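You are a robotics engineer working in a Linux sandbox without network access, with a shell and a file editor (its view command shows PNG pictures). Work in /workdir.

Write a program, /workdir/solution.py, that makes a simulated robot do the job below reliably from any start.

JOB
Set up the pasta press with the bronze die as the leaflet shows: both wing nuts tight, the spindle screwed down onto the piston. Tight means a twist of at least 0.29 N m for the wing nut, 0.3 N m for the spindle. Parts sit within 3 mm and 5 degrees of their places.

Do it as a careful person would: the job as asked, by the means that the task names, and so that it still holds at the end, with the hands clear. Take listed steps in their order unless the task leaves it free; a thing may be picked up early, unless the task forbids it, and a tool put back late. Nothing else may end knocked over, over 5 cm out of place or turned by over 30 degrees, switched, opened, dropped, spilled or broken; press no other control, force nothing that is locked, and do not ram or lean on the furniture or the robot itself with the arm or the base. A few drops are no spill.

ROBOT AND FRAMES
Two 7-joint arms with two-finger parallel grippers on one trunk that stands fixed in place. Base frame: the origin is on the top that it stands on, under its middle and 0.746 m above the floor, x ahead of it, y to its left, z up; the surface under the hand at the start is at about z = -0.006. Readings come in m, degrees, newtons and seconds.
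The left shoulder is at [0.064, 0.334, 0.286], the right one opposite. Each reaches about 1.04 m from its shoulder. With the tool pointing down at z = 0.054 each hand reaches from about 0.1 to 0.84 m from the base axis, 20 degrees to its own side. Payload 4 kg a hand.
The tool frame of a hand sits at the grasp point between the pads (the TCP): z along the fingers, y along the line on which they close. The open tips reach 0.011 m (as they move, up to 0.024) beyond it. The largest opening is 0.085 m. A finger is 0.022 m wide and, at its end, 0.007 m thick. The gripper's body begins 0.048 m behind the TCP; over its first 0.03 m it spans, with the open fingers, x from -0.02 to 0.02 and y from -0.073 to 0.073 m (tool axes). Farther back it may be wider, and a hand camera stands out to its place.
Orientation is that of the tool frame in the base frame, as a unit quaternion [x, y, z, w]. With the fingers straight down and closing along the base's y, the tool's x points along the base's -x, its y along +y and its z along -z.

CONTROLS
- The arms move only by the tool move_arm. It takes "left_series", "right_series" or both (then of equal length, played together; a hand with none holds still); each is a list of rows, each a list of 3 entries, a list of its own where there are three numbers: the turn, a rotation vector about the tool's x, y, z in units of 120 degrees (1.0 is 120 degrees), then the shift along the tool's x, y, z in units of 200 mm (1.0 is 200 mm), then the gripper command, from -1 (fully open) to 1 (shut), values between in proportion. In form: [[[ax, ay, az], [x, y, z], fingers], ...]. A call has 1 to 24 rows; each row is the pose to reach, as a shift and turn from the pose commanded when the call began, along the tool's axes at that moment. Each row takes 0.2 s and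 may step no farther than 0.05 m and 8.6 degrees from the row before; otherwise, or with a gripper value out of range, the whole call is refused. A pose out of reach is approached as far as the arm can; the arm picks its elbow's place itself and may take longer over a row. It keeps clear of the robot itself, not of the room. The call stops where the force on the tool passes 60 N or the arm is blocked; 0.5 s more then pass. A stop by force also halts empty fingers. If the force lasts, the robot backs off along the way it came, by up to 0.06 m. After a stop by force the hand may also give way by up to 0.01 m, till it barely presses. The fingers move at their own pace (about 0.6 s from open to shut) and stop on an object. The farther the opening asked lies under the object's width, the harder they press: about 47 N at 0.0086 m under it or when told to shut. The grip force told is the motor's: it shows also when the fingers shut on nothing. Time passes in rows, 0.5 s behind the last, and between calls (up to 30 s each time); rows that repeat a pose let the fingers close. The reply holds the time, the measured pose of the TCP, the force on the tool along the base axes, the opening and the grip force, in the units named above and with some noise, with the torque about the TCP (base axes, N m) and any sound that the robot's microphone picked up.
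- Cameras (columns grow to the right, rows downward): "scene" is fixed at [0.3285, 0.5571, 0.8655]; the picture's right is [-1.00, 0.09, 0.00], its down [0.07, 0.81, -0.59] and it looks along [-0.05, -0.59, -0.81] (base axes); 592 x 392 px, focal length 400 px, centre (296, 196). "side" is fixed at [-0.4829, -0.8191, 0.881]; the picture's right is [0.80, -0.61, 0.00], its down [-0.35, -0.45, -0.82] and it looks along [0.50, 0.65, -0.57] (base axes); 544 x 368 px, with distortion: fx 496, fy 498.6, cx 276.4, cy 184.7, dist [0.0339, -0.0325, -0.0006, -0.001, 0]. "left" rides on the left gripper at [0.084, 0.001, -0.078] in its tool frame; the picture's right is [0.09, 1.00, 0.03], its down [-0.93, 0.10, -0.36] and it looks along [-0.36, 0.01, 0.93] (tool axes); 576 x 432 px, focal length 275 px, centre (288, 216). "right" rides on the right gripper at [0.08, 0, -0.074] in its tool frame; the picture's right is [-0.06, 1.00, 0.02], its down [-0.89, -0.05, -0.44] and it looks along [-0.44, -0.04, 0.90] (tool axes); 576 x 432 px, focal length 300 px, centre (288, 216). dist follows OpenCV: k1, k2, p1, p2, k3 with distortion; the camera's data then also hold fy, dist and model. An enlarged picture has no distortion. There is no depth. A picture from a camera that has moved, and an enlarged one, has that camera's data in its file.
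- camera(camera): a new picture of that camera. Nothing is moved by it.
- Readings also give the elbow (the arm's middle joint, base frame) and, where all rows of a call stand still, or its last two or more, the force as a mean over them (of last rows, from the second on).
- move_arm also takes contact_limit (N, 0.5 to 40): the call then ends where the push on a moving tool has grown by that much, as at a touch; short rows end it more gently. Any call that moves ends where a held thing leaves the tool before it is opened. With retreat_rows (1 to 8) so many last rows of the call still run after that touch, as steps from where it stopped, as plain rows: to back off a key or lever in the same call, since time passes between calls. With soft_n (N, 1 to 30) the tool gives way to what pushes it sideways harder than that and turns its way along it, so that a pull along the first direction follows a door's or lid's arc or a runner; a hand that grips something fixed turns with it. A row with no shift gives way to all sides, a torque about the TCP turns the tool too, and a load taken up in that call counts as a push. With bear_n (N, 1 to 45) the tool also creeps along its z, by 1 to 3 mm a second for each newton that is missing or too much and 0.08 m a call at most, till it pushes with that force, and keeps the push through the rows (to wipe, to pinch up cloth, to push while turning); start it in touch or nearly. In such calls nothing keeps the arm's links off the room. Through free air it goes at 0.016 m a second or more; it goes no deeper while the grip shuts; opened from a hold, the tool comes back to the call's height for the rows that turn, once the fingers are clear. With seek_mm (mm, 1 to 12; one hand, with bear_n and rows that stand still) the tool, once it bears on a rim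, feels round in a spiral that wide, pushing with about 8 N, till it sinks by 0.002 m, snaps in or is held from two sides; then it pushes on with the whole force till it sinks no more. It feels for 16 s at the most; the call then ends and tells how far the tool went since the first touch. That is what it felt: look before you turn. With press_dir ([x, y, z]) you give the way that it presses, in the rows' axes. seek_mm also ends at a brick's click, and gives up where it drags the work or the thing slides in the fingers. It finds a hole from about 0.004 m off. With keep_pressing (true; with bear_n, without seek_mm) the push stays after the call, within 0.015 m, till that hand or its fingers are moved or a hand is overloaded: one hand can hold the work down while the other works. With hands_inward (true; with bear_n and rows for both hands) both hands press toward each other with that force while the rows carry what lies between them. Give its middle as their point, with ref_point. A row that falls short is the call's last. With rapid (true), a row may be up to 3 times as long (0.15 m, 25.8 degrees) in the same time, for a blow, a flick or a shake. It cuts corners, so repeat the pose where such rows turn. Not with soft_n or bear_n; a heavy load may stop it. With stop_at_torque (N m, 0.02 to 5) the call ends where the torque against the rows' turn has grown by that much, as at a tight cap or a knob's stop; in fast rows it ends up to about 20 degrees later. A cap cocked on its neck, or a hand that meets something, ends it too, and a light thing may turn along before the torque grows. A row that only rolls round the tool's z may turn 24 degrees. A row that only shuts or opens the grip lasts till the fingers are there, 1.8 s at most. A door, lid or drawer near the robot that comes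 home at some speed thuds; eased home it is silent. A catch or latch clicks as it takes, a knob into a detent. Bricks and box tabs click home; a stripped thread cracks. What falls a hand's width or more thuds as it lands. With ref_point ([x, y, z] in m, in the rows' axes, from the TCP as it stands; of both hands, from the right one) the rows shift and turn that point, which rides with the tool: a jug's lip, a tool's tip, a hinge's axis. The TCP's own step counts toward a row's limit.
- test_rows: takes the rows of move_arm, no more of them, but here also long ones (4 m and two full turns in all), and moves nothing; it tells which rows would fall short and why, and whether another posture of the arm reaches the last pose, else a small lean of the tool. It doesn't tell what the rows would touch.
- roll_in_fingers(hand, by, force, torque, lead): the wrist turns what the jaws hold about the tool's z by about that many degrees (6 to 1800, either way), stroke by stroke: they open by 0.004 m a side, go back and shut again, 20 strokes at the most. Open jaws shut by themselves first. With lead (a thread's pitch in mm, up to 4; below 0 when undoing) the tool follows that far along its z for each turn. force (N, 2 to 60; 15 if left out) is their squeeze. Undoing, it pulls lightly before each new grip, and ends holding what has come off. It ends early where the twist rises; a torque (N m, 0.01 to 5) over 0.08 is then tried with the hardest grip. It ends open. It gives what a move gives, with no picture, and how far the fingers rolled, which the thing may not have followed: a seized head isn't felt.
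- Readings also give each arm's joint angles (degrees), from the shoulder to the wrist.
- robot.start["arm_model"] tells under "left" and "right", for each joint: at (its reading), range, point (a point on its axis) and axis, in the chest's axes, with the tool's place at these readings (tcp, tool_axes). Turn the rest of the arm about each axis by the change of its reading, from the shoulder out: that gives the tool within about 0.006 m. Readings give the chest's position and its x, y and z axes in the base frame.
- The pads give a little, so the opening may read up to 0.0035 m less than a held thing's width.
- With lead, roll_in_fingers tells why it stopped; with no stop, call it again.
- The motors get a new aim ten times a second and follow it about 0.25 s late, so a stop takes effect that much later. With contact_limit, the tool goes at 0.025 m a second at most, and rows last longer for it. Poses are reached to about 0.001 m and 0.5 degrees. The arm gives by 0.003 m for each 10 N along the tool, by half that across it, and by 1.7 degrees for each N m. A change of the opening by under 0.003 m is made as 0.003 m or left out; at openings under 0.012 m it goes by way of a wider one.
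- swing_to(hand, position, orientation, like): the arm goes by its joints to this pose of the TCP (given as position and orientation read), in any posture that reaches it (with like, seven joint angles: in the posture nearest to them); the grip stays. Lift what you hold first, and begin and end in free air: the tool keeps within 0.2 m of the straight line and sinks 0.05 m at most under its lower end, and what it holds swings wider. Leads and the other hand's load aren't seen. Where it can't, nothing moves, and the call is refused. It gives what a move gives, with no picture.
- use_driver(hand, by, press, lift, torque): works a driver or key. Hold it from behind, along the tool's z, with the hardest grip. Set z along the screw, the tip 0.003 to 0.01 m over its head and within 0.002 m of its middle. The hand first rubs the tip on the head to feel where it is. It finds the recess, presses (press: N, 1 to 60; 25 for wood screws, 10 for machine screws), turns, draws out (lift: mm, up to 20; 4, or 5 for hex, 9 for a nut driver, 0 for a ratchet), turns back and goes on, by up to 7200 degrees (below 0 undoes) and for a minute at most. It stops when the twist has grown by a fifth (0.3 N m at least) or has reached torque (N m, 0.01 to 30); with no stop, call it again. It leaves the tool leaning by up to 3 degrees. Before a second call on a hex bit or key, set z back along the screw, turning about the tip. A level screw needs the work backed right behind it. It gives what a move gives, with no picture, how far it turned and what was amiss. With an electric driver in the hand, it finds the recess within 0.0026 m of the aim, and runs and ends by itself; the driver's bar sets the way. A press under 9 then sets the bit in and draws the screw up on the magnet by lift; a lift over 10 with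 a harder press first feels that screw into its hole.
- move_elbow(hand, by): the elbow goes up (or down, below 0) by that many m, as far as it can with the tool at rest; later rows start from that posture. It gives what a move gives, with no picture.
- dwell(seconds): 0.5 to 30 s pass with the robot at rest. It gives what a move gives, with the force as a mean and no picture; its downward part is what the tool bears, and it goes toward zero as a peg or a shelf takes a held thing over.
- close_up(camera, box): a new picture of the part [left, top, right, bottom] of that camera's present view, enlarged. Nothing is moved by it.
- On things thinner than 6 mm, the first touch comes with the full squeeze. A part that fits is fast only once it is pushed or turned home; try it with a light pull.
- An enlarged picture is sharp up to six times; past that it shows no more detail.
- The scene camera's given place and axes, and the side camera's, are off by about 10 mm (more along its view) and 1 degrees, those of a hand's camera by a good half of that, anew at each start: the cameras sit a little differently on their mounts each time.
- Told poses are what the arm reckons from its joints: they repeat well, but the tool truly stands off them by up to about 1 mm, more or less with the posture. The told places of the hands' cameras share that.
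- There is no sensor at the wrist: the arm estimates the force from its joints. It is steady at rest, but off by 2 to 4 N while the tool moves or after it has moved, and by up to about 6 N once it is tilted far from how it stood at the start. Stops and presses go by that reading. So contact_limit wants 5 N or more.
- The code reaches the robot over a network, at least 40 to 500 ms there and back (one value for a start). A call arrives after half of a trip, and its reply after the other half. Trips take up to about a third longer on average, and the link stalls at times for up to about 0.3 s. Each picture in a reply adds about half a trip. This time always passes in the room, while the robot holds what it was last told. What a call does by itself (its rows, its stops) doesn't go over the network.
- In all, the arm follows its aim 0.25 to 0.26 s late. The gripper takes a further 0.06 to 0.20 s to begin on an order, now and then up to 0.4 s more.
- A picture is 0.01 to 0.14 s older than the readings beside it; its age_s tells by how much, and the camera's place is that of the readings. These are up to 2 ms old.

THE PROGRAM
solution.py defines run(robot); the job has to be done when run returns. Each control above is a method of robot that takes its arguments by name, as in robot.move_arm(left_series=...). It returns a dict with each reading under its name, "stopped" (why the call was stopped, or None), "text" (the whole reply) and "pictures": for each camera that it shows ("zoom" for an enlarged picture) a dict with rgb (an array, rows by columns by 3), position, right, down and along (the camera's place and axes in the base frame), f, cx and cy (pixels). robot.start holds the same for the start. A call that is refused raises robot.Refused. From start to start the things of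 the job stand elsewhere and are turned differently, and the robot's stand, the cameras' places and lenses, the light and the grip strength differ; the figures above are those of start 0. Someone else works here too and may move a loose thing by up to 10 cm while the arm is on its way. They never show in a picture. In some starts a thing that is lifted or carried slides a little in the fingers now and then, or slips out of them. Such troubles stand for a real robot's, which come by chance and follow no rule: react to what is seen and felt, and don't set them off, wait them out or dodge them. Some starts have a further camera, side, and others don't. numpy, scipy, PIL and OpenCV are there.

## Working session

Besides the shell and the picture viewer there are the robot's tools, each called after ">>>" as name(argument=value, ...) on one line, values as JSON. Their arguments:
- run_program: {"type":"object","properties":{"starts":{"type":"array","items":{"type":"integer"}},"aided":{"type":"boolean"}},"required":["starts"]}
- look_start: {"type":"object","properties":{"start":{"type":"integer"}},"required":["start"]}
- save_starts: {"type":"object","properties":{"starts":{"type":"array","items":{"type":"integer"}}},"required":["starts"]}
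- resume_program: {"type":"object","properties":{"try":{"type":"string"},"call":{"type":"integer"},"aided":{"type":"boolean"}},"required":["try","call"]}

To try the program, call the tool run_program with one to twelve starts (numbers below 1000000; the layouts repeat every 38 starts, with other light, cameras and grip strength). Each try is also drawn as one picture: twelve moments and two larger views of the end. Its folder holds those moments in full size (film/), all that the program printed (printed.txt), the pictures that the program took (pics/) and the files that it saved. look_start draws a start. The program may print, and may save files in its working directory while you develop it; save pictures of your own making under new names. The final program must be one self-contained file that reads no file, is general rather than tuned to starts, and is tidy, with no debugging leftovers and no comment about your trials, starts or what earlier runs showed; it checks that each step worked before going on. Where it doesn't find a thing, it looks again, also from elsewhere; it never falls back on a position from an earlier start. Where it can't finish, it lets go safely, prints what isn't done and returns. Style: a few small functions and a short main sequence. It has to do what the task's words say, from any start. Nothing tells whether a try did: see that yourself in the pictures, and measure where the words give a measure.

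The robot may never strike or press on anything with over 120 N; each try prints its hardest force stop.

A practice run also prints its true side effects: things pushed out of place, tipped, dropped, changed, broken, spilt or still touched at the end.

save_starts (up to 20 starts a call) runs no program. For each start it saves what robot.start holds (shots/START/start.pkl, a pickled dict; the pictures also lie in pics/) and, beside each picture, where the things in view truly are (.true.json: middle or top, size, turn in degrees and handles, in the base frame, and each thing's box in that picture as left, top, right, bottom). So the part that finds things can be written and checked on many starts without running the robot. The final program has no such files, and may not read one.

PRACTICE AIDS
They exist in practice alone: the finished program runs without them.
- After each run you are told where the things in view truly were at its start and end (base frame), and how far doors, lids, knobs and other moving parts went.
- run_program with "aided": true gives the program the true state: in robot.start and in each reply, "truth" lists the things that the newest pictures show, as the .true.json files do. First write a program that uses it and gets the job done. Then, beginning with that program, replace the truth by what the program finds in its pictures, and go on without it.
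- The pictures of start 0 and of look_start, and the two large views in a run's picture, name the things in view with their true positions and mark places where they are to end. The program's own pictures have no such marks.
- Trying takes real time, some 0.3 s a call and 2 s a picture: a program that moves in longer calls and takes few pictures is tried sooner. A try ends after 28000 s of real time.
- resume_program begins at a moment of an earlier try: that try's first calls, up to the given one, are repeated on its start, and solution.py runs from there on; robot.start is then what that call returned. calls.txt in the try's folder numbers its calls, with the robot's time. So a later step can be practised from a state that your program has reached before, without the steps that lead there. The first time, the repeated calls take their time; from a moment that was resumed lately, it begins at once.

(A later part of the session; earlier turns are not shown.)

View /workdir/v/a.png

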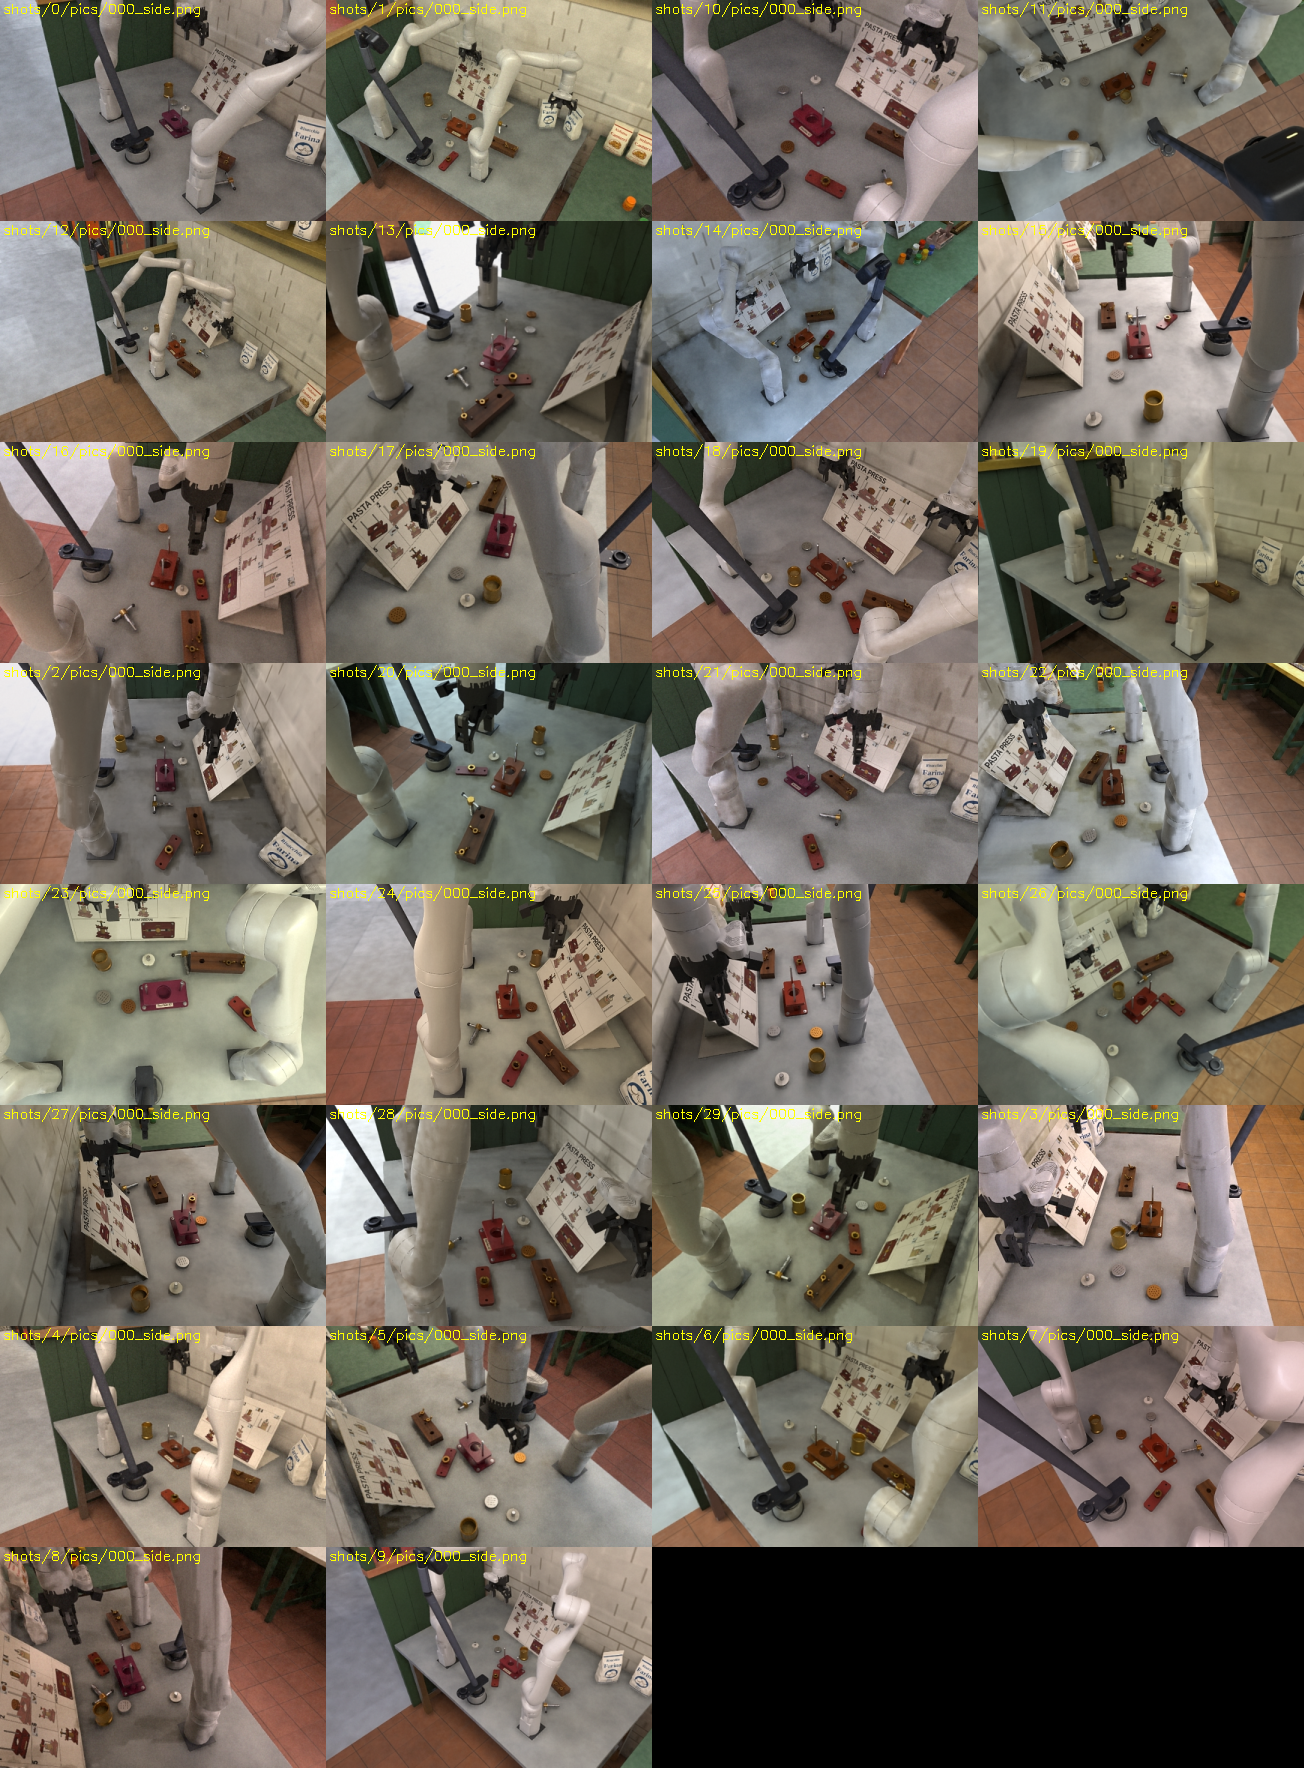

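```bash
cd /workdir && wc -l src/*.py && cat src/a_head.py src/b_shapes.py
```

```text
   85 src/a_head.py
  182 src/b_shapes.py
  227 src/c_vision.py
  218 src/d_arm.py
   87 src/dev.py
  271 src/e_bench.py
  305 src/f_handling.py
  249 src/g_job.py
   18 src/x_exp.py
   32 src/x_jump.py
    8 src/x_nod.py
   21 src/x_nut.py
    5 src/x_res.py
    3 src/x_state.py
   18 src/x_topple.py
    6 src/x_wing.py
 1735 total
"""Sets up the pasta press: die, barrel, piston, yoke, two wing nuts, spindle.

Things are found by matching the edges of simple shape models in the pictures of the hand
cameras, which are first calibrated on the press's stand. Poses are 4 x 4 matrices in the
base frame. Lengths are in metres and angles in degrees; shapes are given in millimetres.
"""
import contextlib
import functools
import itertools
from dataclasses import dataclass, field, replace

import cv2
import numpy as np
from numpy.linalg import inv, norm
from scipy.spatial import ConvexHull
from scipy.spatial.transform import Rotation

MM = 0.001
BOTH = (1, -1)


class Trouble(Exception):
    """A step did not work."""


# ---------------------------------------------------------------- poses

def shift(x=0.0, y=0.0, z=0.0):
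    pose = np.eye(4)
    pose[:3, 3] = x, y, z
    return pose


def turn(axes, *angles):
    """Turns about the named axes, each carried along by the turns before it."""
    pose = np.eye(4)
    for axis, angle in zip(axes, np.radians(angles)):
        i, j = {"x": (1, 2), "y": (2, 0), "z": (0, 1)}[axis]
        cos, sin = np.cos(angle), np.sin(angle)
        pose[:, [i, j]] = pose[:, [i, j]] @ [[cos, -sin], [sin, cos]]
    return pose


def make_pose(position, rotation):
    pose = shift(*position)
    pose[:3, :3] = rotation.as_matrix()
    return pose


def from_vector(vector):
    return make_pose(vector[:3], Rotation.from_rotvec(vector[3:], degrees=True))


def to_vector(pose):
    return np.r_[pose[:3, 3], Rotation.from_matrix(pose[:3, :3]).as_rotvec(degrees=True)]


def apply(pose, points):
    return np.asarray(points) @ pose[:3, :3].T + pose[:3, 3]


def apart(a, b):
    return norm(a[:3, 3] - b[:3, 3])


def tilt(pose):
    return np.degrees(np.arccos(np.clip(pose[2, 2], -1, 1)))


def pointing_down(point, yaw, pitch=0.0):
    return shift(*point) @ turn("zy", yaw, 180 + pitch)


def stride(start, end, step=0.035, angle=8.0):
    """How many rows the way from start to end takes."""
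    way = to_vector(inv(start) @ end)
    return max(norm(way[:3]) / step, norm(way[3:]) / angle)


def line(start, end, step=0.04, angle=8.4):
    """Evenly spaced poses after start, up to end."""
    way, count = to_vector(inv(start) @ end), int(stride(start, end, step, angle)) + 1
    return [start @ from_vector(way * k / count) for k in range(1, count + 1)]


# ---------------------------------------------------------------- shapes

# A colour is a range of hues and a range of saturations.
BRASS, BRONZE, WOOD = (27, 65, 0.25, 1), (15, 62, 0.25, 1), (5, 35, 0.2, 1)
PAINT, GREY = (-55, 32, 0.17, 1), (-180, 180, 0, 0.2)


@dataclass(eq=False)
class Solid:
    """A profile of (radius, height) pairs swept round a rectangle with these half sides."""
    profile: list
    core: tuple = (0, 0)
    at: tuple = (0, 0, 0)
    lean: float = 0
    colour: tuple = None
    hole: bool = False

    def __post_init__(self):
        self.radii, self.levels = np.transpose(self.profile).astype(float)
        self.frame = shift(*self.at) @ turn("y", self.lean)

    def distance(self, points):
        points = apply(inv(self.frame), points)
        x, y = abs(points[..., 0]) - self.core[0], abs(points[..., 1]) - self.core[1]
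        z = points[..., 2]
        side = np.hypot(np.maximum(x, 0), np.maximum(y, 0)) + np.minimum(np.maximum(x, y), 0)
        side -= np.interp(z, self.levels, self.radii)
        ends = np.maximum(self.levels[0] - z, z - self.levels[-1])
        return np.where(ends < 0.1, side, np.inf) if self.hole else np.maximum(side, ends)

    def ring(self, radius, level):
        """Short strokes (pairs of points) round the solid at one level."""
        angles = (np.arange(129) + 0.5) * np.pi / 64
        circle = np.c_[np.cos(angles), np.sin(angles)]
        outline = radius * circle + self.core * np.sign(circle)
        arc = np.r_[0, np.cumsum(norm(np.diff(outline, axis=0), axis=1))]
        stops = np.linspace(0, arc[-1], 4 * int(1.2 * arc[-1] ** 0.5), endpoint=False)[:, None] + [0, 0.1]
        return np.dstack([*(np.interp(stops, arc, side) for side in outline.T), np.full(stops.shape, level)])

    def rims(self):
        return apply(self.frame, np.vstack([self.ring(*corner) for corner in self.profile]))

    def edges(self, eye):
        """The rims, and the flanks that a round solid shows to the eye."""
        x, y, _ = apply(inv(self.frame), eye)
        strokes = [self.rims]
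        for (radius, low), (_, high) in itertools.pairwise(self.profile):
            if self.hole or any(self.core) or high - low < 4 or np.hypot(x, y) <= radius:
                continue
            for angle in np.arctan2(y, x) + np.arccos(radius / np.hypot(x, y)) * np.array([1, -1]):
                heights = np.arange(low + 1.5, high - 1, 2.5)[:, None, None] + [[0], [0.1]]
                foot = radius * np.array([np.cos(angle), np.sin(angle), 0])
                strokes.append(apply(self.frame, foot + heights * [0, 0, 1]))
        return np.vstack(strokes)


class Ball(Solid):
    def distance(self, points):
        return norm(points - self.at, axis=-1) - self.radii[0]

    def edges(self, eye):
        facing = Rotation.align_vectors([eye - self.at], [[0, 0, 1]])[0]
        return apply(make_pose(self.at, facing), self.ring(*self.profile[0]))


class Plate(Solid):
    """A convex outline of (x, z) corners, as thick as the core is wide."""

    def sides(self):
        return ConvexHull(self.profile).equations.T

    def distance(self, points):
        return np.maximum((points[..., ::2] @ self.sides[:2] + self.sides[2]).max(axis=-1), abs(points[..., 1]) - self.core[1])

    def rims(self):
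        corners = np.arange(len(self.profile))
        stops = np.arange(0.1, len(corners), 0.2)[:, None] + [0, 0.01]
        x, z = (np.interp(stops, corners, side, period=len(corners)) for side in (self.radii, self.levels))
        return np.vstack([np.dstack([x, np.full(x.shape, s * self.core[1]), z]) for s in BOTH])


def box(half_x, half_y, low, high, corner=0.5, **options):
    return Solid([(corner, low), (corner, high)], (half_x - corner, half_y - corner), **options)


def rod(radius, *levels, **options):
    return Solid([(radius, level) for level in levels], **options)


DIE = [(24.2, 0), (25, 0.8), (25, 13.2), (24.2, 14)]
WING = [(7, 2), (14, 6), (20.4, 13.5), (20.4, 21.3), (15.2, 22.5), (7, 11.5)]
SHAPES = {
    "stand": [box(84, 48, 0, 7, 10), box(70, 38, 44, 56, 8, colour=PAINT),
              Solid([(21, 44), (21, 51), (25.5, 51), (25.5, 54.5), (26.6, 56)], hole=True),
              *(Solid([(4, 56), (4, 152), (3, 153.5)], at=(56 * s, 0, 0)) for s in BOTH),
              *(rod(7, 7, 8, at=(72 * s, 36 * t, 0)) for s in BOTH for t in BOTH)],
    "bronze die": [Solid(DIE, colour=BRONZE)],
    "steel die": [Solid(DIE, colour=GREY)],
    "barrel": [Solid([(30, 0), (30, 12), (27, 15), (27, 70), (28, 71), (28, 76)], colour=BRASS),
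               Solid([(23.4, 51), (23.4, 74.7), (24.7, 76)], hole=True), Solid([(26.8, 0), (25.5, 1.5), (25.5, 9)], hole=True)],
    "piston": [Solid([(22.3, 0), (23.3, 1), (23.3, 11), (22.3, 12)], colour=GREY), Solid([(7, 12), (7, 34.5), (5.5, 36)])],
    "yoke": [box(68, 22, 0, 12, 9, colour=PAINT), Solid([(15, 12), (15, 29), (14, 30)], colour=BRASS),
             rod(8, 0, 30, hole=True), *(rod(4.3, 0, 12, at=(56 * s, 0, 0), hole=True) for s in BOTH)],
    "wing nut": [Solid([(8.5, 0), (8.5, 11.2), (7.8, 12)], colour=BRONZE), rod(4.3, 0, 12, hole=True),
                 *(Plate(np.array(WING) * (s, 1), (0, 1.7), colour=BRONZE) for s in BOTH)],
    "spindle": [Solid([(5.5, 0), (7.5, 2), (7.5, 70)], colour=GREY),
                Solid([(11.7, 70), (13, 71.3), (13, 88.7), (11.7, 90)], colour=BRASS),
                rod(4.5, -37, 37, at=(0, 0, 80), lean=90),
                *(Ball([(7, 0)], at=(42 * s, 0, 80)) for s in BOTH)],
    "block": [box(95, 32, 0, 34, 3, colour=WOOD)],
    "table": [box(900, 900, -50, 0)],
    "walls": [box(300, 900, 0, 900, at=(740, 0, 0)), box(900, 300, 0, 900, at=(0, 960, 0))],
    "flour bags": [box(100, 250, 0, 210, at=(380, -560, 0))],
    "trunk": [rod(54, 0, 35, 70), box(74, 27, 70, 107, 5),
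              *(rod(50, *range(0, 700, 50), at=(60, 330 * s, 0)) for s in BOTH)],
    "leaflet": [box(141, 200, -2, 0, at=(66, 0, 125), lean=-62),
                box(33, 56, -10, 0, at=(21, -95, 40), lean=-62, colour=PAINT)],
}


@dataclass(eq=False)
class Thing:
    """A shape of some size at some pose."""
    name: str
    pose: np.ndarray = field(default_factory=shift)
    size: float = 1.0
    solids: list = None

    def __post_init__(self):
        self.solids = self.solids or SHAPES[self.name]

    @property
    def frame(self):
        """Takes the shape's millimetres to the base frame."""
        return self.pose @ np.diag([self.size * MM] * 3 + [1])

    @property
    def is_round(self):
        return not any(any(solid.core + solid.at) for solid in self.solids)

    def spot(self, x=0, y=0, z=0):
        return self.pose @ shift(*np.array([x, y, z]) * self.size * MM)

    def at(self, pose):
        return replace(self, pose=pose)

    def points(self):
        return apply(self.frame, np.vstack([solid.rims[:, 0] for solid in self.solids]))

    def middle(self):
        points = self.points()
        return (points.min(axis=0) + points.max(axis=0)) / 2

    def distance(self, points):
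        points = apply(inv(self.frame), points)
        body = np.min([solid.distance(points) for solid in self.solids if not solid.hole], axis=0)
        holes = [-solid.distance(points) for solid in self.solids if solid.hole]
        return np.max([body, *holes], axis=0) * self.size * MM

    def edges(self, eye, others=()):
        """The strokes along the edges that the eye can see past the thing itself and the others."""
        strokes = apply(self.frame, np.vstack([s.edges(apply(inv(self.frame), eye)) for s in self.solids]))
        lengths = np.geomspace(5e-4, min(0.15, 0.6 * norm(eye - strokes.mean(axis=(0, 1)))), 50)
        for thing in (self, *others):
            sight = eye - strokes[:, :1]
            rays = strokes[:, :1] + sight / norm(sight, axis=2, keepdims=True) * lengths[:, None]
            strokes = strokes[(thing.distance(rays) > -0.1 * MM).all(axis=1)]
        return strokes


def gap(thing, others):
    """The least distance between a thing and any of the others."""
    points, least = thing.points(), 1.0
    for other in others:
        distance = other.distance(points).min()
        least = min(least, distance, thing.distance(other.points()).min() if distance < 0.04 else 1.0)
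    return least
```

```bash
cd /workdir && cat src/c_vision.py
```

```text
# ---------------------------------------------------------------- vision

FRAME = np.array([576, 432])

# How well a thing's edges must agree with the pictures for it to count as seen, and as surely seen.
SEEN, SURE = 0.55, 0.68
FEWEST_STROKES = 90
SMALL_SPINS, ALL_SPINS = (0, 9, -9), range(0, 180, 12)


def edge_field(image):
    """The edges of an image as complex numbers: twice their angle, with a strength of 0 to 1."""
    slope = (cv2.Sobel(image, -1, 1, 0) + 1j * cv2.Sobel(image, -1, 0, 1)) / 8
    edges = -(slope ** 2).mean(axis=2)
    return edges * (1 / (abs(edges) + (0.012 * (image.mean(axis=2) + 40)) ** 2))


def sample(image, pixels, outside=0.0):
    return cv2.remap(image, pixels.astype(np.float32), None, cv2.INTER_LINEAR, borderValue=[outside] * 3)


def has_colour(image, colour):
    hue, saturation, _ = cv2.split(cv2.cvtColor(image, cv2.COLOR_RGB2HSV))
    hue = (hue + 180) % 360 - 180
    return (colour[0] <= hue) & (hue <= colour[1]) & (colour[2] <= saturation) & (saturation <= colour[3])


def directions(strokes):
    """The directions of strokes in their first two coordinates, as complex numbers."""
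    along = (strokes[:, 1, :2] - strokes[:, 0, :2]) @ [1, 1j]
    return along / (abs(along) + 1e-12)


def told_pose(data):
    return make_pose(data["position"], Rotation.from_matrix(np.c_[data["right"], data["down"], data["along"]]))


class Picture:
    """A picture from a hand's camera."""

    def __init__(self, data, arm):
        self.arm, self.hand, self.told = arm, arm.hand, arm.offset @ told_pose(data)
        self.focal, self.centre = data["f"], np.array([data["cx"], data["cy"]]) - 0.5
        self.image = cv2.GaussianBlur(data["rgb"].astype(np.float32) + 1, (0, 0), 0.9)

    @property
    def camera(self):
        return self.told @ self.arm.camera_error

    def project(self, points):
        points = apply(inv(self.camera), points)
        return self.centre + self.focal * points[..., :2] / np.maximum(points[..., 2:], 0.01)

    def scenery(self):
        """The image without its colour cast, and with the fingers blanked out."""
        image = self.image / np.median(self.image / self.image.mean(axis=2, keepdims=True), axis=(0, 1))
        for solid in self.hand.solids[-8:]:
            corners = self.project(apply(self.hand.frame, solid.rims[:, 0]))
            cv2.fillConvexPoly(image, cv2.convexHull(corners.astype(np.int32)), [np.nan] * 3)
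        return image


class Map:
    """The pictures laid onto level planes, in which things are sought by their shape from above."""

    def __init__(self, pictures, middle, reach, cell):
        self.pictures, self.cell, self.floor = pictures, cell, middle[2, 3]
        self.corner = middle @ shift(*-np.array(reach))
        self.grid = apply(self.corner, np.dstack(np.meshgrid(*(np.arange(0, 2 * half, cell) for half in reach), 0)))
        self.layers = {}
        self.on_table = (cv2.blur(self.layer(0, GREY), [round(0.25 / cell)] * 2) > 0.4) & (self.grid[..., 0] > 0)

    def layer(self, level, colour):
        """The mean edges, or the mean share of a colour, so many double cells over the floor."""
        total, count = 0, 0
        for picture in self.pictures:
            image = sample(picture.scenery, picture.project(self.grid + [0, 0, 2 * level * self.cell]), np.nan)
            edges = edge_field(image)
            seen = np.isfinite(edges)
            total = total + np.where(seen, has_colour(np.nan_to_num(image), colour) if colour else edges, 0)
            count = count + seen
        return (total / np.maximum(count, 1)).astype(np.float32 if colour else np.complex64)

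    def gather(self, cells, points, colour=None):
        """For each point of a shape, what the layers hold there when the shape is put at each of the cells."""
        for x, y, z in np.rint(points / self.cell / [1, 1, 2]).astype(int):
            if (z, colour) not in self.layers:
                self.layers[z, colour] = self.layer(z, colour)
            yield self.layers[z, colour].take(cells + y * self.grid.shape[1] + x, mode="clip")

    def covered(self, things):
        mask = np.zeros(self.grid.shape[:2], np.uint8)
        for thing in things:
            corners = apply(inv(self.corner), thing.points())[:, :2] / self.cell
            cv2.fillConvexPoly(mask, cv2.convexHull(corners.astype(np.int32)), 1)
        return mask > 0

    def find(self, thing, poses, others=(), support=None):
        """Tries the poses all over the table or the support, clear of the others; gives the best score and the thing as found."""
        free = np.flatnonzero((self.covered([support]) if support else self.on_table) & ~self.covered(others))
        best = 0.0, thing
        for face, yaws in poses:
            shape = thing.at(face)
            strokes = shape.edges(np.array([0, 0, 3.0]))
            strokes = strokes[np.ptp(strokes[..., 2], axis=1) < 0.9 * norm(np.ptp(strokes, axis=1), axis=1)]
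            strokes = strokes[::len(strokes) // 150 + 1]
            patches = colour_patches(shape)
            for yaw in yaws:
                spin = turn("z", yaw)
                cells, shares = free, np.ones(len(free))
                for colour, points in patches.items():
                    shares = shares * (sum(self.gather(cells, apply(spin, points), colour)) / len(points)) ** (1 / len(patches))
                    cells, shares = cells[shares > 0.4], shares[shares > 0.4]
                turned = apply(spin, strokes)
                wanted = directions(turned).conj().astype(np.complex64) ** 2
                scores = shares ** 0.5 * sum(map(np.multiply, self.gather(cells, turned[:, 0]), wanted)).real / len(turned)
                if scores.max(initial=0) > best[0]:
                    row, column = divmod(cells[scores.argmax()], self.grid.shape[1])
                    best = scores.max(), thing.at(self.corner @ shift(column * self.cell, row * self.cell) @ spin @ face)
        return best


def colour_patches(thing):
    """For each colour of a thing, a dozen points that show it from above."""
    low, high = thing.points().min(axis=0), thing.points().max(axis=0)
    places = np.random.default_rng(0).uniform(low, high, (500, 1, 3)) * [1, 1, 0]
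    columns = places + np.linspace(high[2], low[2], 60)[:, None] * [0, 0, 1]
    inside = thing.distance(columns) < -MM
    tops = columns[np.arange(len(columns)), inside.argmax(axis=1)][inside.any(axis=1)]
    patches = {}
    for colour in (BRASS, BRONZE, PAINT, WOOD, GREY):
        within = [s.distance(apply(inv(thing.frame), tops)) < 0 for s in thing.solids if s.colour == colour]
        if np.any(within):
            patches[colour] = tops[np.any(within, axis=0)][:12]
    return patches


class Outline:
    """The edges of a thing that one picture should show."""

    def __init__(self, thing, picture, others):
        strokes = thing.edges(picture.camera[:3, 3], [picture.hand, *others])
        strokes = strokes[(abs(picture.project(strokes[:, 0]) - FRAME / 2) < FRAME / 2 - 4).all(axis=1)]
        self.thing, self.picture, self.strokes = thing, picture, apply(inv(thing.frame), strokes)
        self.zoom = picture.focal / apart(thing.pose, picture.camera)
        self.along = directions(picture.project(strokes))
        self.across = np.c_[self.along.imag, -self.along.real]

    def pixels(self):
        return self.picture.project(apply(self.thing.frame, self.strokes[:, 0]))

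    def support(self, slides, blur=0.7):
        """How well the picture's edges run along each stroke (columns) for each slide of it (rows)."""
        edges = edge_field(self.picture.image)
        edges = cv2.GaussianBlur(np.dstack([edges.real, edges.imag]), (0, 0), blur)
        return (sample(edges, self.pixels() + slides * self.zoom) @ [1, 1j] * self.along.conj() ** 2).real

    def agreement(self):
        return self.support(np.linspace(-0.6, 0.6, 7)[:, None, None] * MM * self.across).max(axis=0).mean()

    def rough_misses(self, slack):
        """The misses across the edges, and their weights, from the best slide of the whole outline."""
        slides = np.array(list(itertools.product(np.linspace(-slack, slack, 31), repeat=2)))
        best = slides[self.support(slides[:, None], max(0.7, slack * self.zoom / 25)).sum(axis=1).argmax()]
        return self.across @ best * self.zoom, np.ones(len(self.across))

    def fine_misses(self, spread):
        """The misses across the edges, and their weights, from the sharp changes near each stroke."""
        spread = max(spread * self.zoom, 0.7)
        steps = np.arange(-int(6 * spread) - 4, int(6 * spread) + 5) / 2
        cuts = sample(self.picture.image, self.pixels()[:, None] + self.across[:, None] * steps[:, None])
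        change = norm(cuts[:, 2:] - cuts[:, :-2], axis=2) / (cuts.mean(axis=(1, 2))[:, None] + 40)
        before, peak, after = change[:, :-2], change[:, 1:-1], change[:, 2:]
        places = steps[2:-2] + 0.25 * np.clip((after - before) / np.maximum(2 * peak - before - after, 1e-6), -1, 1)
        weights = ((peak >= before) & (peak > after)) * peak ** 3 / (peak ** 2 + 0.036 ** 2)
        weights = weights * np.exp(-0.5 * (places / spread) ** 2)
        total = weights.sum(axis=1) + 1e-9
        return (weights * places).sum(axis=1) / total, total / (total + 0.03)


def fit(thing, pictures, freedom, slack, others=(), pivot=None):
    """Moves a thing onto its edges in the pictures and tells how well they agree, from 0 to 1.

    freedom: how far it may shift (3) and turn (3) in the pivot's axes, how much its size may change,
    and how far the camera may shift (3) and turn (3) on its mount. slack: how far off it may be.
    """
    freedom = np.r_[freedom, np.zeros(13 - len(freedom))]
    free, arm = np.flatnonzero(freedom), pictures[0].arm
    pose, size, camera_error = thing.pose, thing.size, arm.camera_error
    pivot = shift(*pose[:3, 3]) if pivot is None else pivot

    def adopt(values):
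        change = np.zeros(13)
        change[free] = values * freedom[free]
        thing.pose, thing.size = pivot @ from_vector(change[:6]) @ inv(pivot) @ pose, size + change[6]
        arm.camera_error = camera_error @ from_vector(change[7:])
        return np.concatenate([(o.pixels() * o.across).sum(axis=1) for o in outlines])

    values, unit = np.zeros(len(free)), np.eye(len(free))
    for spreads in ([0], [1.5, 1.5, 1, 1, 0.7, 0.7], [0.5] * 4 + [0.3] * 6):
        outlines = [o for o in (Outline(thing, p, others) for p in pictures) if len(o.strokes) > FEWEST_STROKES]
        if not outlines:
            return 0.0
        for spread in np.array(spreads) * MM:
            misses, weights = np.hstack([o.fine_misses(spread) if spread else o.rough_misses(slack) for o in outlines])
            noise = np.concatenate([np.full(len(o.strokes), 2 * np.hypot(o.zoom * (spread or MM), 0.7)) for o in outlines])
            weights = np.sqrt(weights) / noise
            here = adopt(values)
            slopes = np.transpose([(adopt(values + 1e-3 * axis) - here) / 1e-3 * weights for axis in unit])
            values += np.linalg.lstsq(np.r_[slopes, unit], np.r_[misses * weights, -values], rcond=None)[0]
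            adopt(values)
    return float(np.mean([o.agreement() for o in outlines]))


def recognise(thing, pictures, freedom, slack, pivot, others=(), spins=SMALL_SPINS):
    """Notes the exact pose of a thing that is about where it should be, if perhaps spun; gives the agreement, or 0."""
    if thing.is_round and tilt(inv(pivot) @ thing.pose) < 20:
        spins, freedom = [0], freedom[:5]
    start, best = thing.pose, SEEN
    for spin, nod in itertools.product(spins, (0, 5, -5) if freedom[4] > 1 else [0]):
        guess = thing.at(pivot @ turn("y", nod) @ inv(pivot) @ start @ turn("z", spin))
        if (agreement := fit(guess, pictures, freedom, slack, others, pivot)) > best + 0.02:
            thing.pose, best = guess.pose, agreement
    return best if best > SEEN else 0.0
```

```bash
cd /workdir && cat src/d_arm.py
```

```text
# ---------------------------------------------------------------- arms

SHOULDER = np.array([0.06, 0.33, 0.286])
UPPER_ARM, FOREARM, WRIST = 0.4208, 0.3143, 0.3095
LEAST_ANGLES, MOST_ANGLES = np.array([[0, 0, 0, 15, 0, 10, 0], [120, 120, 0, 142, 90, 113, 160]])
FULLY_OPEN = 0.085
TOUCH, TORQUE_NOISE = 8, 0.2
HIGH = 0.38
PLAY = np.array([0.6 * MM] * 3 + [0.3] * 3)


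def finger_reach(opening):
    """How far the fingertips stand out beyond the TCP."""
    return np.sqrt(0.05715 ** 2 - (opening / 2 - 0.0062) ** 2) - 0.0328


@functools.cache
def hand_shape(opening):
    half, tip = opening / 2 / MM, finger_reach(opening) / MM
    solids = [box(20, 44, -90, -48, 5), rod(40, -125, -105, -85), rod(47, *range(-365, -120, 30)),
              box(20, 20, -104, -62, 5, at=(83, 0, 0)), box(25, 45, -155, -120, 5, at=(57, 0, 0)),
              box(12, 18, -102, -62, 3, at=(-45, 0, 0))]
    for s in BOTH:
        solids += [box(11, 3.3, tip - 38, tip, at=(0, s * (half + 3.3), 0)),
                   box(8, 3.3, tip - 42, tip - 6, at=(0, s * (half + 9.6), 0)),
                   box(18, 17, -60, tip - 40, 3, at=(0, s * (half + 17), 0)),
                   box(18, 12, -100, tip - 58, 3, at=(0, s * (50 + 0.28 * half), 0))]
    return Thing("hand", solids=solids)


class Arm:
    """One arm with its camera.

    load is the thing in its fingers, at its pose in the tool frame. offset makes its poses agree with its partner's.
    rest is where it waits while its partner works.
    """

    def __init__(self, robot, side):
        self.robot, self.side, self.sign = robot, side, 1 if side == "left" else -1
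        self.reply, self.grip, self.load = robot.start, FULLY_OPEN, None
        self.shoulder, self.offset = SHOULDER * [1, self.sign, 1], np.eye(4)
        data = robot.start["pictures"][side]
        self.mount, self.focal = inv(self.pose) @ told_pose(data), data["f"]
        self.camera_error, self.last_aim, self.caution = np.eye(4), self.pose, {}
        self.rest, self.partner, self.walls = self.pose, None, None

    def reading(self, name):
        return np.array(self.reply[f"{self.side}_{name}"])

    @property
    def pose(self):
        return self.offset @ make_pose(self.reading("position"), Rotation.from_quat(self.reading("orientation")))

    @property
    def aim(self):
        """The commanded pose, from which rows count: it lies within the motors' play of the measured one."""
        return self.pose @ from_vector(np.clip(to_vector(inv(self.pose) @ self.last_aim), -PLAY, PLAY))

    @property
    def opening(self):
        return float(self.reading("gripper_width"))

    @property
    def torque(self):
        return float(self.reading("torque")[2])

    @property
    def hand(self):
        return hand_shape(self.opening).at(self.pose)

    @property
    def carried(self):
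        return self.load.at(self.pose @ self.load.pose)

    def polar(self, pose):
        """A pose as the wrist's heading, reach and height, the tool's lean, and its roll from the heading."""
        x, y, z = apply(pose, [0, 0, -WRIST]) - self.shoulder
        heading = np.degrees(np.arctan2(y, x))
        relative = turn("xz", 180, -heading) @ pose
        return np.r_[heading, np.hypot(x, y), z, Rotation.from_matrix(relative[:3, :3]).as_euler("XYZ", degrees=True)]

    def from_polar(self, heading, reach, height, *angles):
        wrist = shift(*self.shoulder) @ turn("z", heading) @ shift(reach, 0, height)
        return wrist @ turn("xxyz", 180, *angles) @ shift(z=WRIST)

    def roll(self, pose):
        return self.polar(pose)[5]

    def joints_for(self, pose):
        """Roughly the joint angles that reach a pose with the elbow up."""
        heading, reach, height, *_ = self.polar(pose)
        cosine = (reach ** 2 + height ** 2 - UPPER_ARM ** 2 - FOREARM ** 2) / (2 * UPPER_ARM * FOREARM)
        bend = np.arccos(np.clip(cosine, -1, 1))
        lean = np.arctan2(reach, height) - np.arctan2(FOREARM * np.sin(bend), UPPER_ARM + FOREARM * np.cos(bend))
        lean, bend = np.degrees([lean, bend])
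        hand = turn("yz", -lean - bend, -heading) @ pose
        swivel, roll = self.sign * np.degrees(np.arctan2([hand[1, 2], -hand[2, 1]], [hand[0, 2], hand[2, 0]]))
        return np.array([-self.sign * heading, lean, 0, bend, swivel, tilt(hand), roll])

    def reaches(self, pose):
        """Tells whether the joints allow a pose, and the walls the elbow, which swings aside as the hand rolls."""
        heading, reach, height, _, _, roll = self.polar(pose)
        joints, slant = self.joints_for(pose), np.degrees(np.arctan2(reach, height))
        elbows = [apply(turn("zyzy", heading, slant, swing, joints[1] - slant), [0, 0, UPPER_ARM]) for swing in (0, -roll / 4)]
        in_range = all(LEAST_ANGLES <= abs(joints)) and all(abs(joints) <= MOST_ANGLES)
        return reach > 0.2 and abs(roll) < 160 and in_range and all(self.walls.distance(self.shoulder + elbows) > 0.09)

    def eased(self, pose, level):
        """An upright pose at that level which is near the given one and well within reach."""
        heading, reach, _, _, _, roll = self.polar(pose)
        return self.from_polar(*np.clip([heading, reach], [-55, 0.3], [55, 0.42]), level + WRIST - SHOULDER[2], 0, 0, 0.8 * roll)

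    def arc(self, *stops):
        """Poses that lead from stop to stop round the shoulder and never roll the wrist through its limit."""
        path = []
        for first, last in itertools.pairwise(map(self.polar, stops)):
            samples = [self.from_polar(*values) for values in np.linspace(first, last, 21)]
            count = 20 * max(stride(a, b) for a, b in itertools.pairwise(samples))
            path += [self.from_polar(*values) for values in np.linspace(first, last, int(count) + 2)[1:]]
        return path

    def ways(self, goal):
        """Ways to a goal, each as rise, passage and descent: first direct ones, then such as lead through easy poses."""
        for most_rise, level in itertools.product((0.4, 0.1, 0.01), np.arange(0.06, 0.42, 0.03)):
            up, down = (shift(z=np.clip(level - pose[2, 3], 0, most_rise)) @ pose for pose in (self.pose, goal))
            between = [self.eased(pose, level) for pose in (up, down) if most_rise < 0.4]
            yield self.arc(self.pose, up), self.arc(up, *between, down), self.arc(down, goal)

    def rows(self, poses):
        ways = [to_vector(inv(self.aim) @ pose) for pose in poses]
        for before, way in itertools.pairwise(ways):
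            if norm(way[3:] - before[3:]) > 180:
                way[3:] *= 1 - 360 / norm(way[3:])
        fingers = float(np.clip(1 - 2 * self.grip / FULLY_OPEN, -1, 1))
        return {f"{self.side}_series": [[list(way[3:] / 120), list(way[:3] / 0.2), fingers] for way in ways]}

    def can_follow(self, path):
        chosen = np.linspace(len(path) - 1, 0, 24).astype(int)[::-1]
        return "short" not in self.robot.test_rows(**self.rows([path[k] for k in chosen]))["text"]

    def run(self, poses, **options):
        """Takes the TCP through the poses, a row for each; gives the reason if it was stopped."""
        while poses:
            poses = line(self.aim, poses[0]) + poses[1:]
            batch, poses = poses[:24], poses[24:]
            self.reply = self.robot.move_arm(**self.rows(batch), **options)
            reason = self.reply["stopped"] or (apart(self.pose, batch[-1]) > 0.05 and "out of reach")
            self.last_aim = self.pose if reason else batch[-1]
            if reason:
                return reason
        return None

    def go(self, poses, **options):
        """Runs through the poses and makes sure of the last. An arm that has once bumped feels its way from then on."""
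        for way in (poses + poses[-1:], poses[-1:], poses[-1:]):
            if reason := self.run(way, **(self.caution | options)):
                if "passed its limit" in reason:
                    self.caution = {"contact_limit": 20}
                raise Trouble(f"the {self.side} arm stopped: {reason}")
            if apart(self.pose, poses[-1]) < 1.1 * MM:
                return
        if apart(self.pose, poses[-1]) > 3 * MM:
            raise Trouble(f"the {self.side} arm fell short")

        self.grip = opening
        self.run([self.aim] * 2)

    def swing(self, pose):
        """Goes to the pose in the posture that joints_for assumes."""
        orientation = Rotation.from_matrix(pose[:3, :3]).as_quat()
        with contextlib.suppress(self.robot.Refused):
            self.reply = self.robot.swing_to(hand=self.side, position=list(pose[:3, 3]), orientation=list(orientation),
                                             like=list(self.joints_for(pose)))
            self.last_aim = self.pose

    def settle(self, walls, stand):
        """Chooses a rest on the arm's own side of the stand, well off the walls, and goes there."""
        wish = shift(0.38, stand.pose[1, 3] + 0.46 * self.sign, HIGH)
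        poses = [self.from_polar(heading, reach, HIGH + WRIST - SHOULDER[2], 0, 0, 0)
                 for heading in range(-60, 61, 5) for reach in np.arange(0.25, 0.46, 0.02)]
        self.rest = min(poses, key=lambda pose: apart(pose, wish) - 10 * min(walls.distance(pose[:3, 3]), 0.17))
        self.walls = walls
        self.swing(self.rest)

    def twist(self, angle, step, torque=5, pivot=shift(), **options):
        """Turns the hand clockwise, a step in each row, about a pivot in the tool frame; tells whether it met that torque."""
        start, unloaded = self.aim @ pivot, self.torque + TORQUE_NOISE
        angles = np.linspace(0, angle, int(abs(angle) / step) + 2)[1:]
        for batch in np.array_split(angles, len(angles) // 22 + 1):
            lacking = float(np.clip(unloaded + torque - self.torque, TORQUE_NOISE, torque))
            if reason := self.run([start @ turn("z", a) @ inv(pivot) for a in batch], stop_at_torque=lacking, **options):
                return "torque" in reason
        return False

    def viewpoint(self, target, distance, yaw, pitch):
        """The tool pose that has the target in the middle of the picture."""
        return pointing_down(target, yaw * self.sign, pitch) @ shift(*-apply(self.mount, [0, 0, distance]))

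    def look(self, target=None, width=None):
        """A whole picture, or one that is about so wide round a target."""
        if width is None:
            return Picture(self.robot.camera(camera=self.side)["pictures"][self.side], self)
        x, y, depth = apply(inv(self.pose @ self.mount @ self.camera_error), target)
        half = FRAME / 2 * np.clip(width * self.focal / depth / FRAME[0], 1 / 6, 1)
        middle = np.clip(FRAME / 2 + self.focal * np.array([x, y]) / depth, half, FRAME - half)
        reply = self.robot.close_up(camera=self.side, box=np.r_[middle - half, middle + half].tolist())
        return Picture(reply["pictures"]["zoom"], self)

    def glance(self, sway, nod):
        """A picture for which only the hand turns, about its wrist."""
        self.run([self.rest @ shift(z=-WRIST) @ turn("xy", sway, nod) @ shift(z=WRIST)] * 2)
        return self.look()

    def sight(self, thing):
        return self.look(thing.middle(), 2.7 * norm(thing.points() - thing.middle(), axis=1).max() + 0.03)
```

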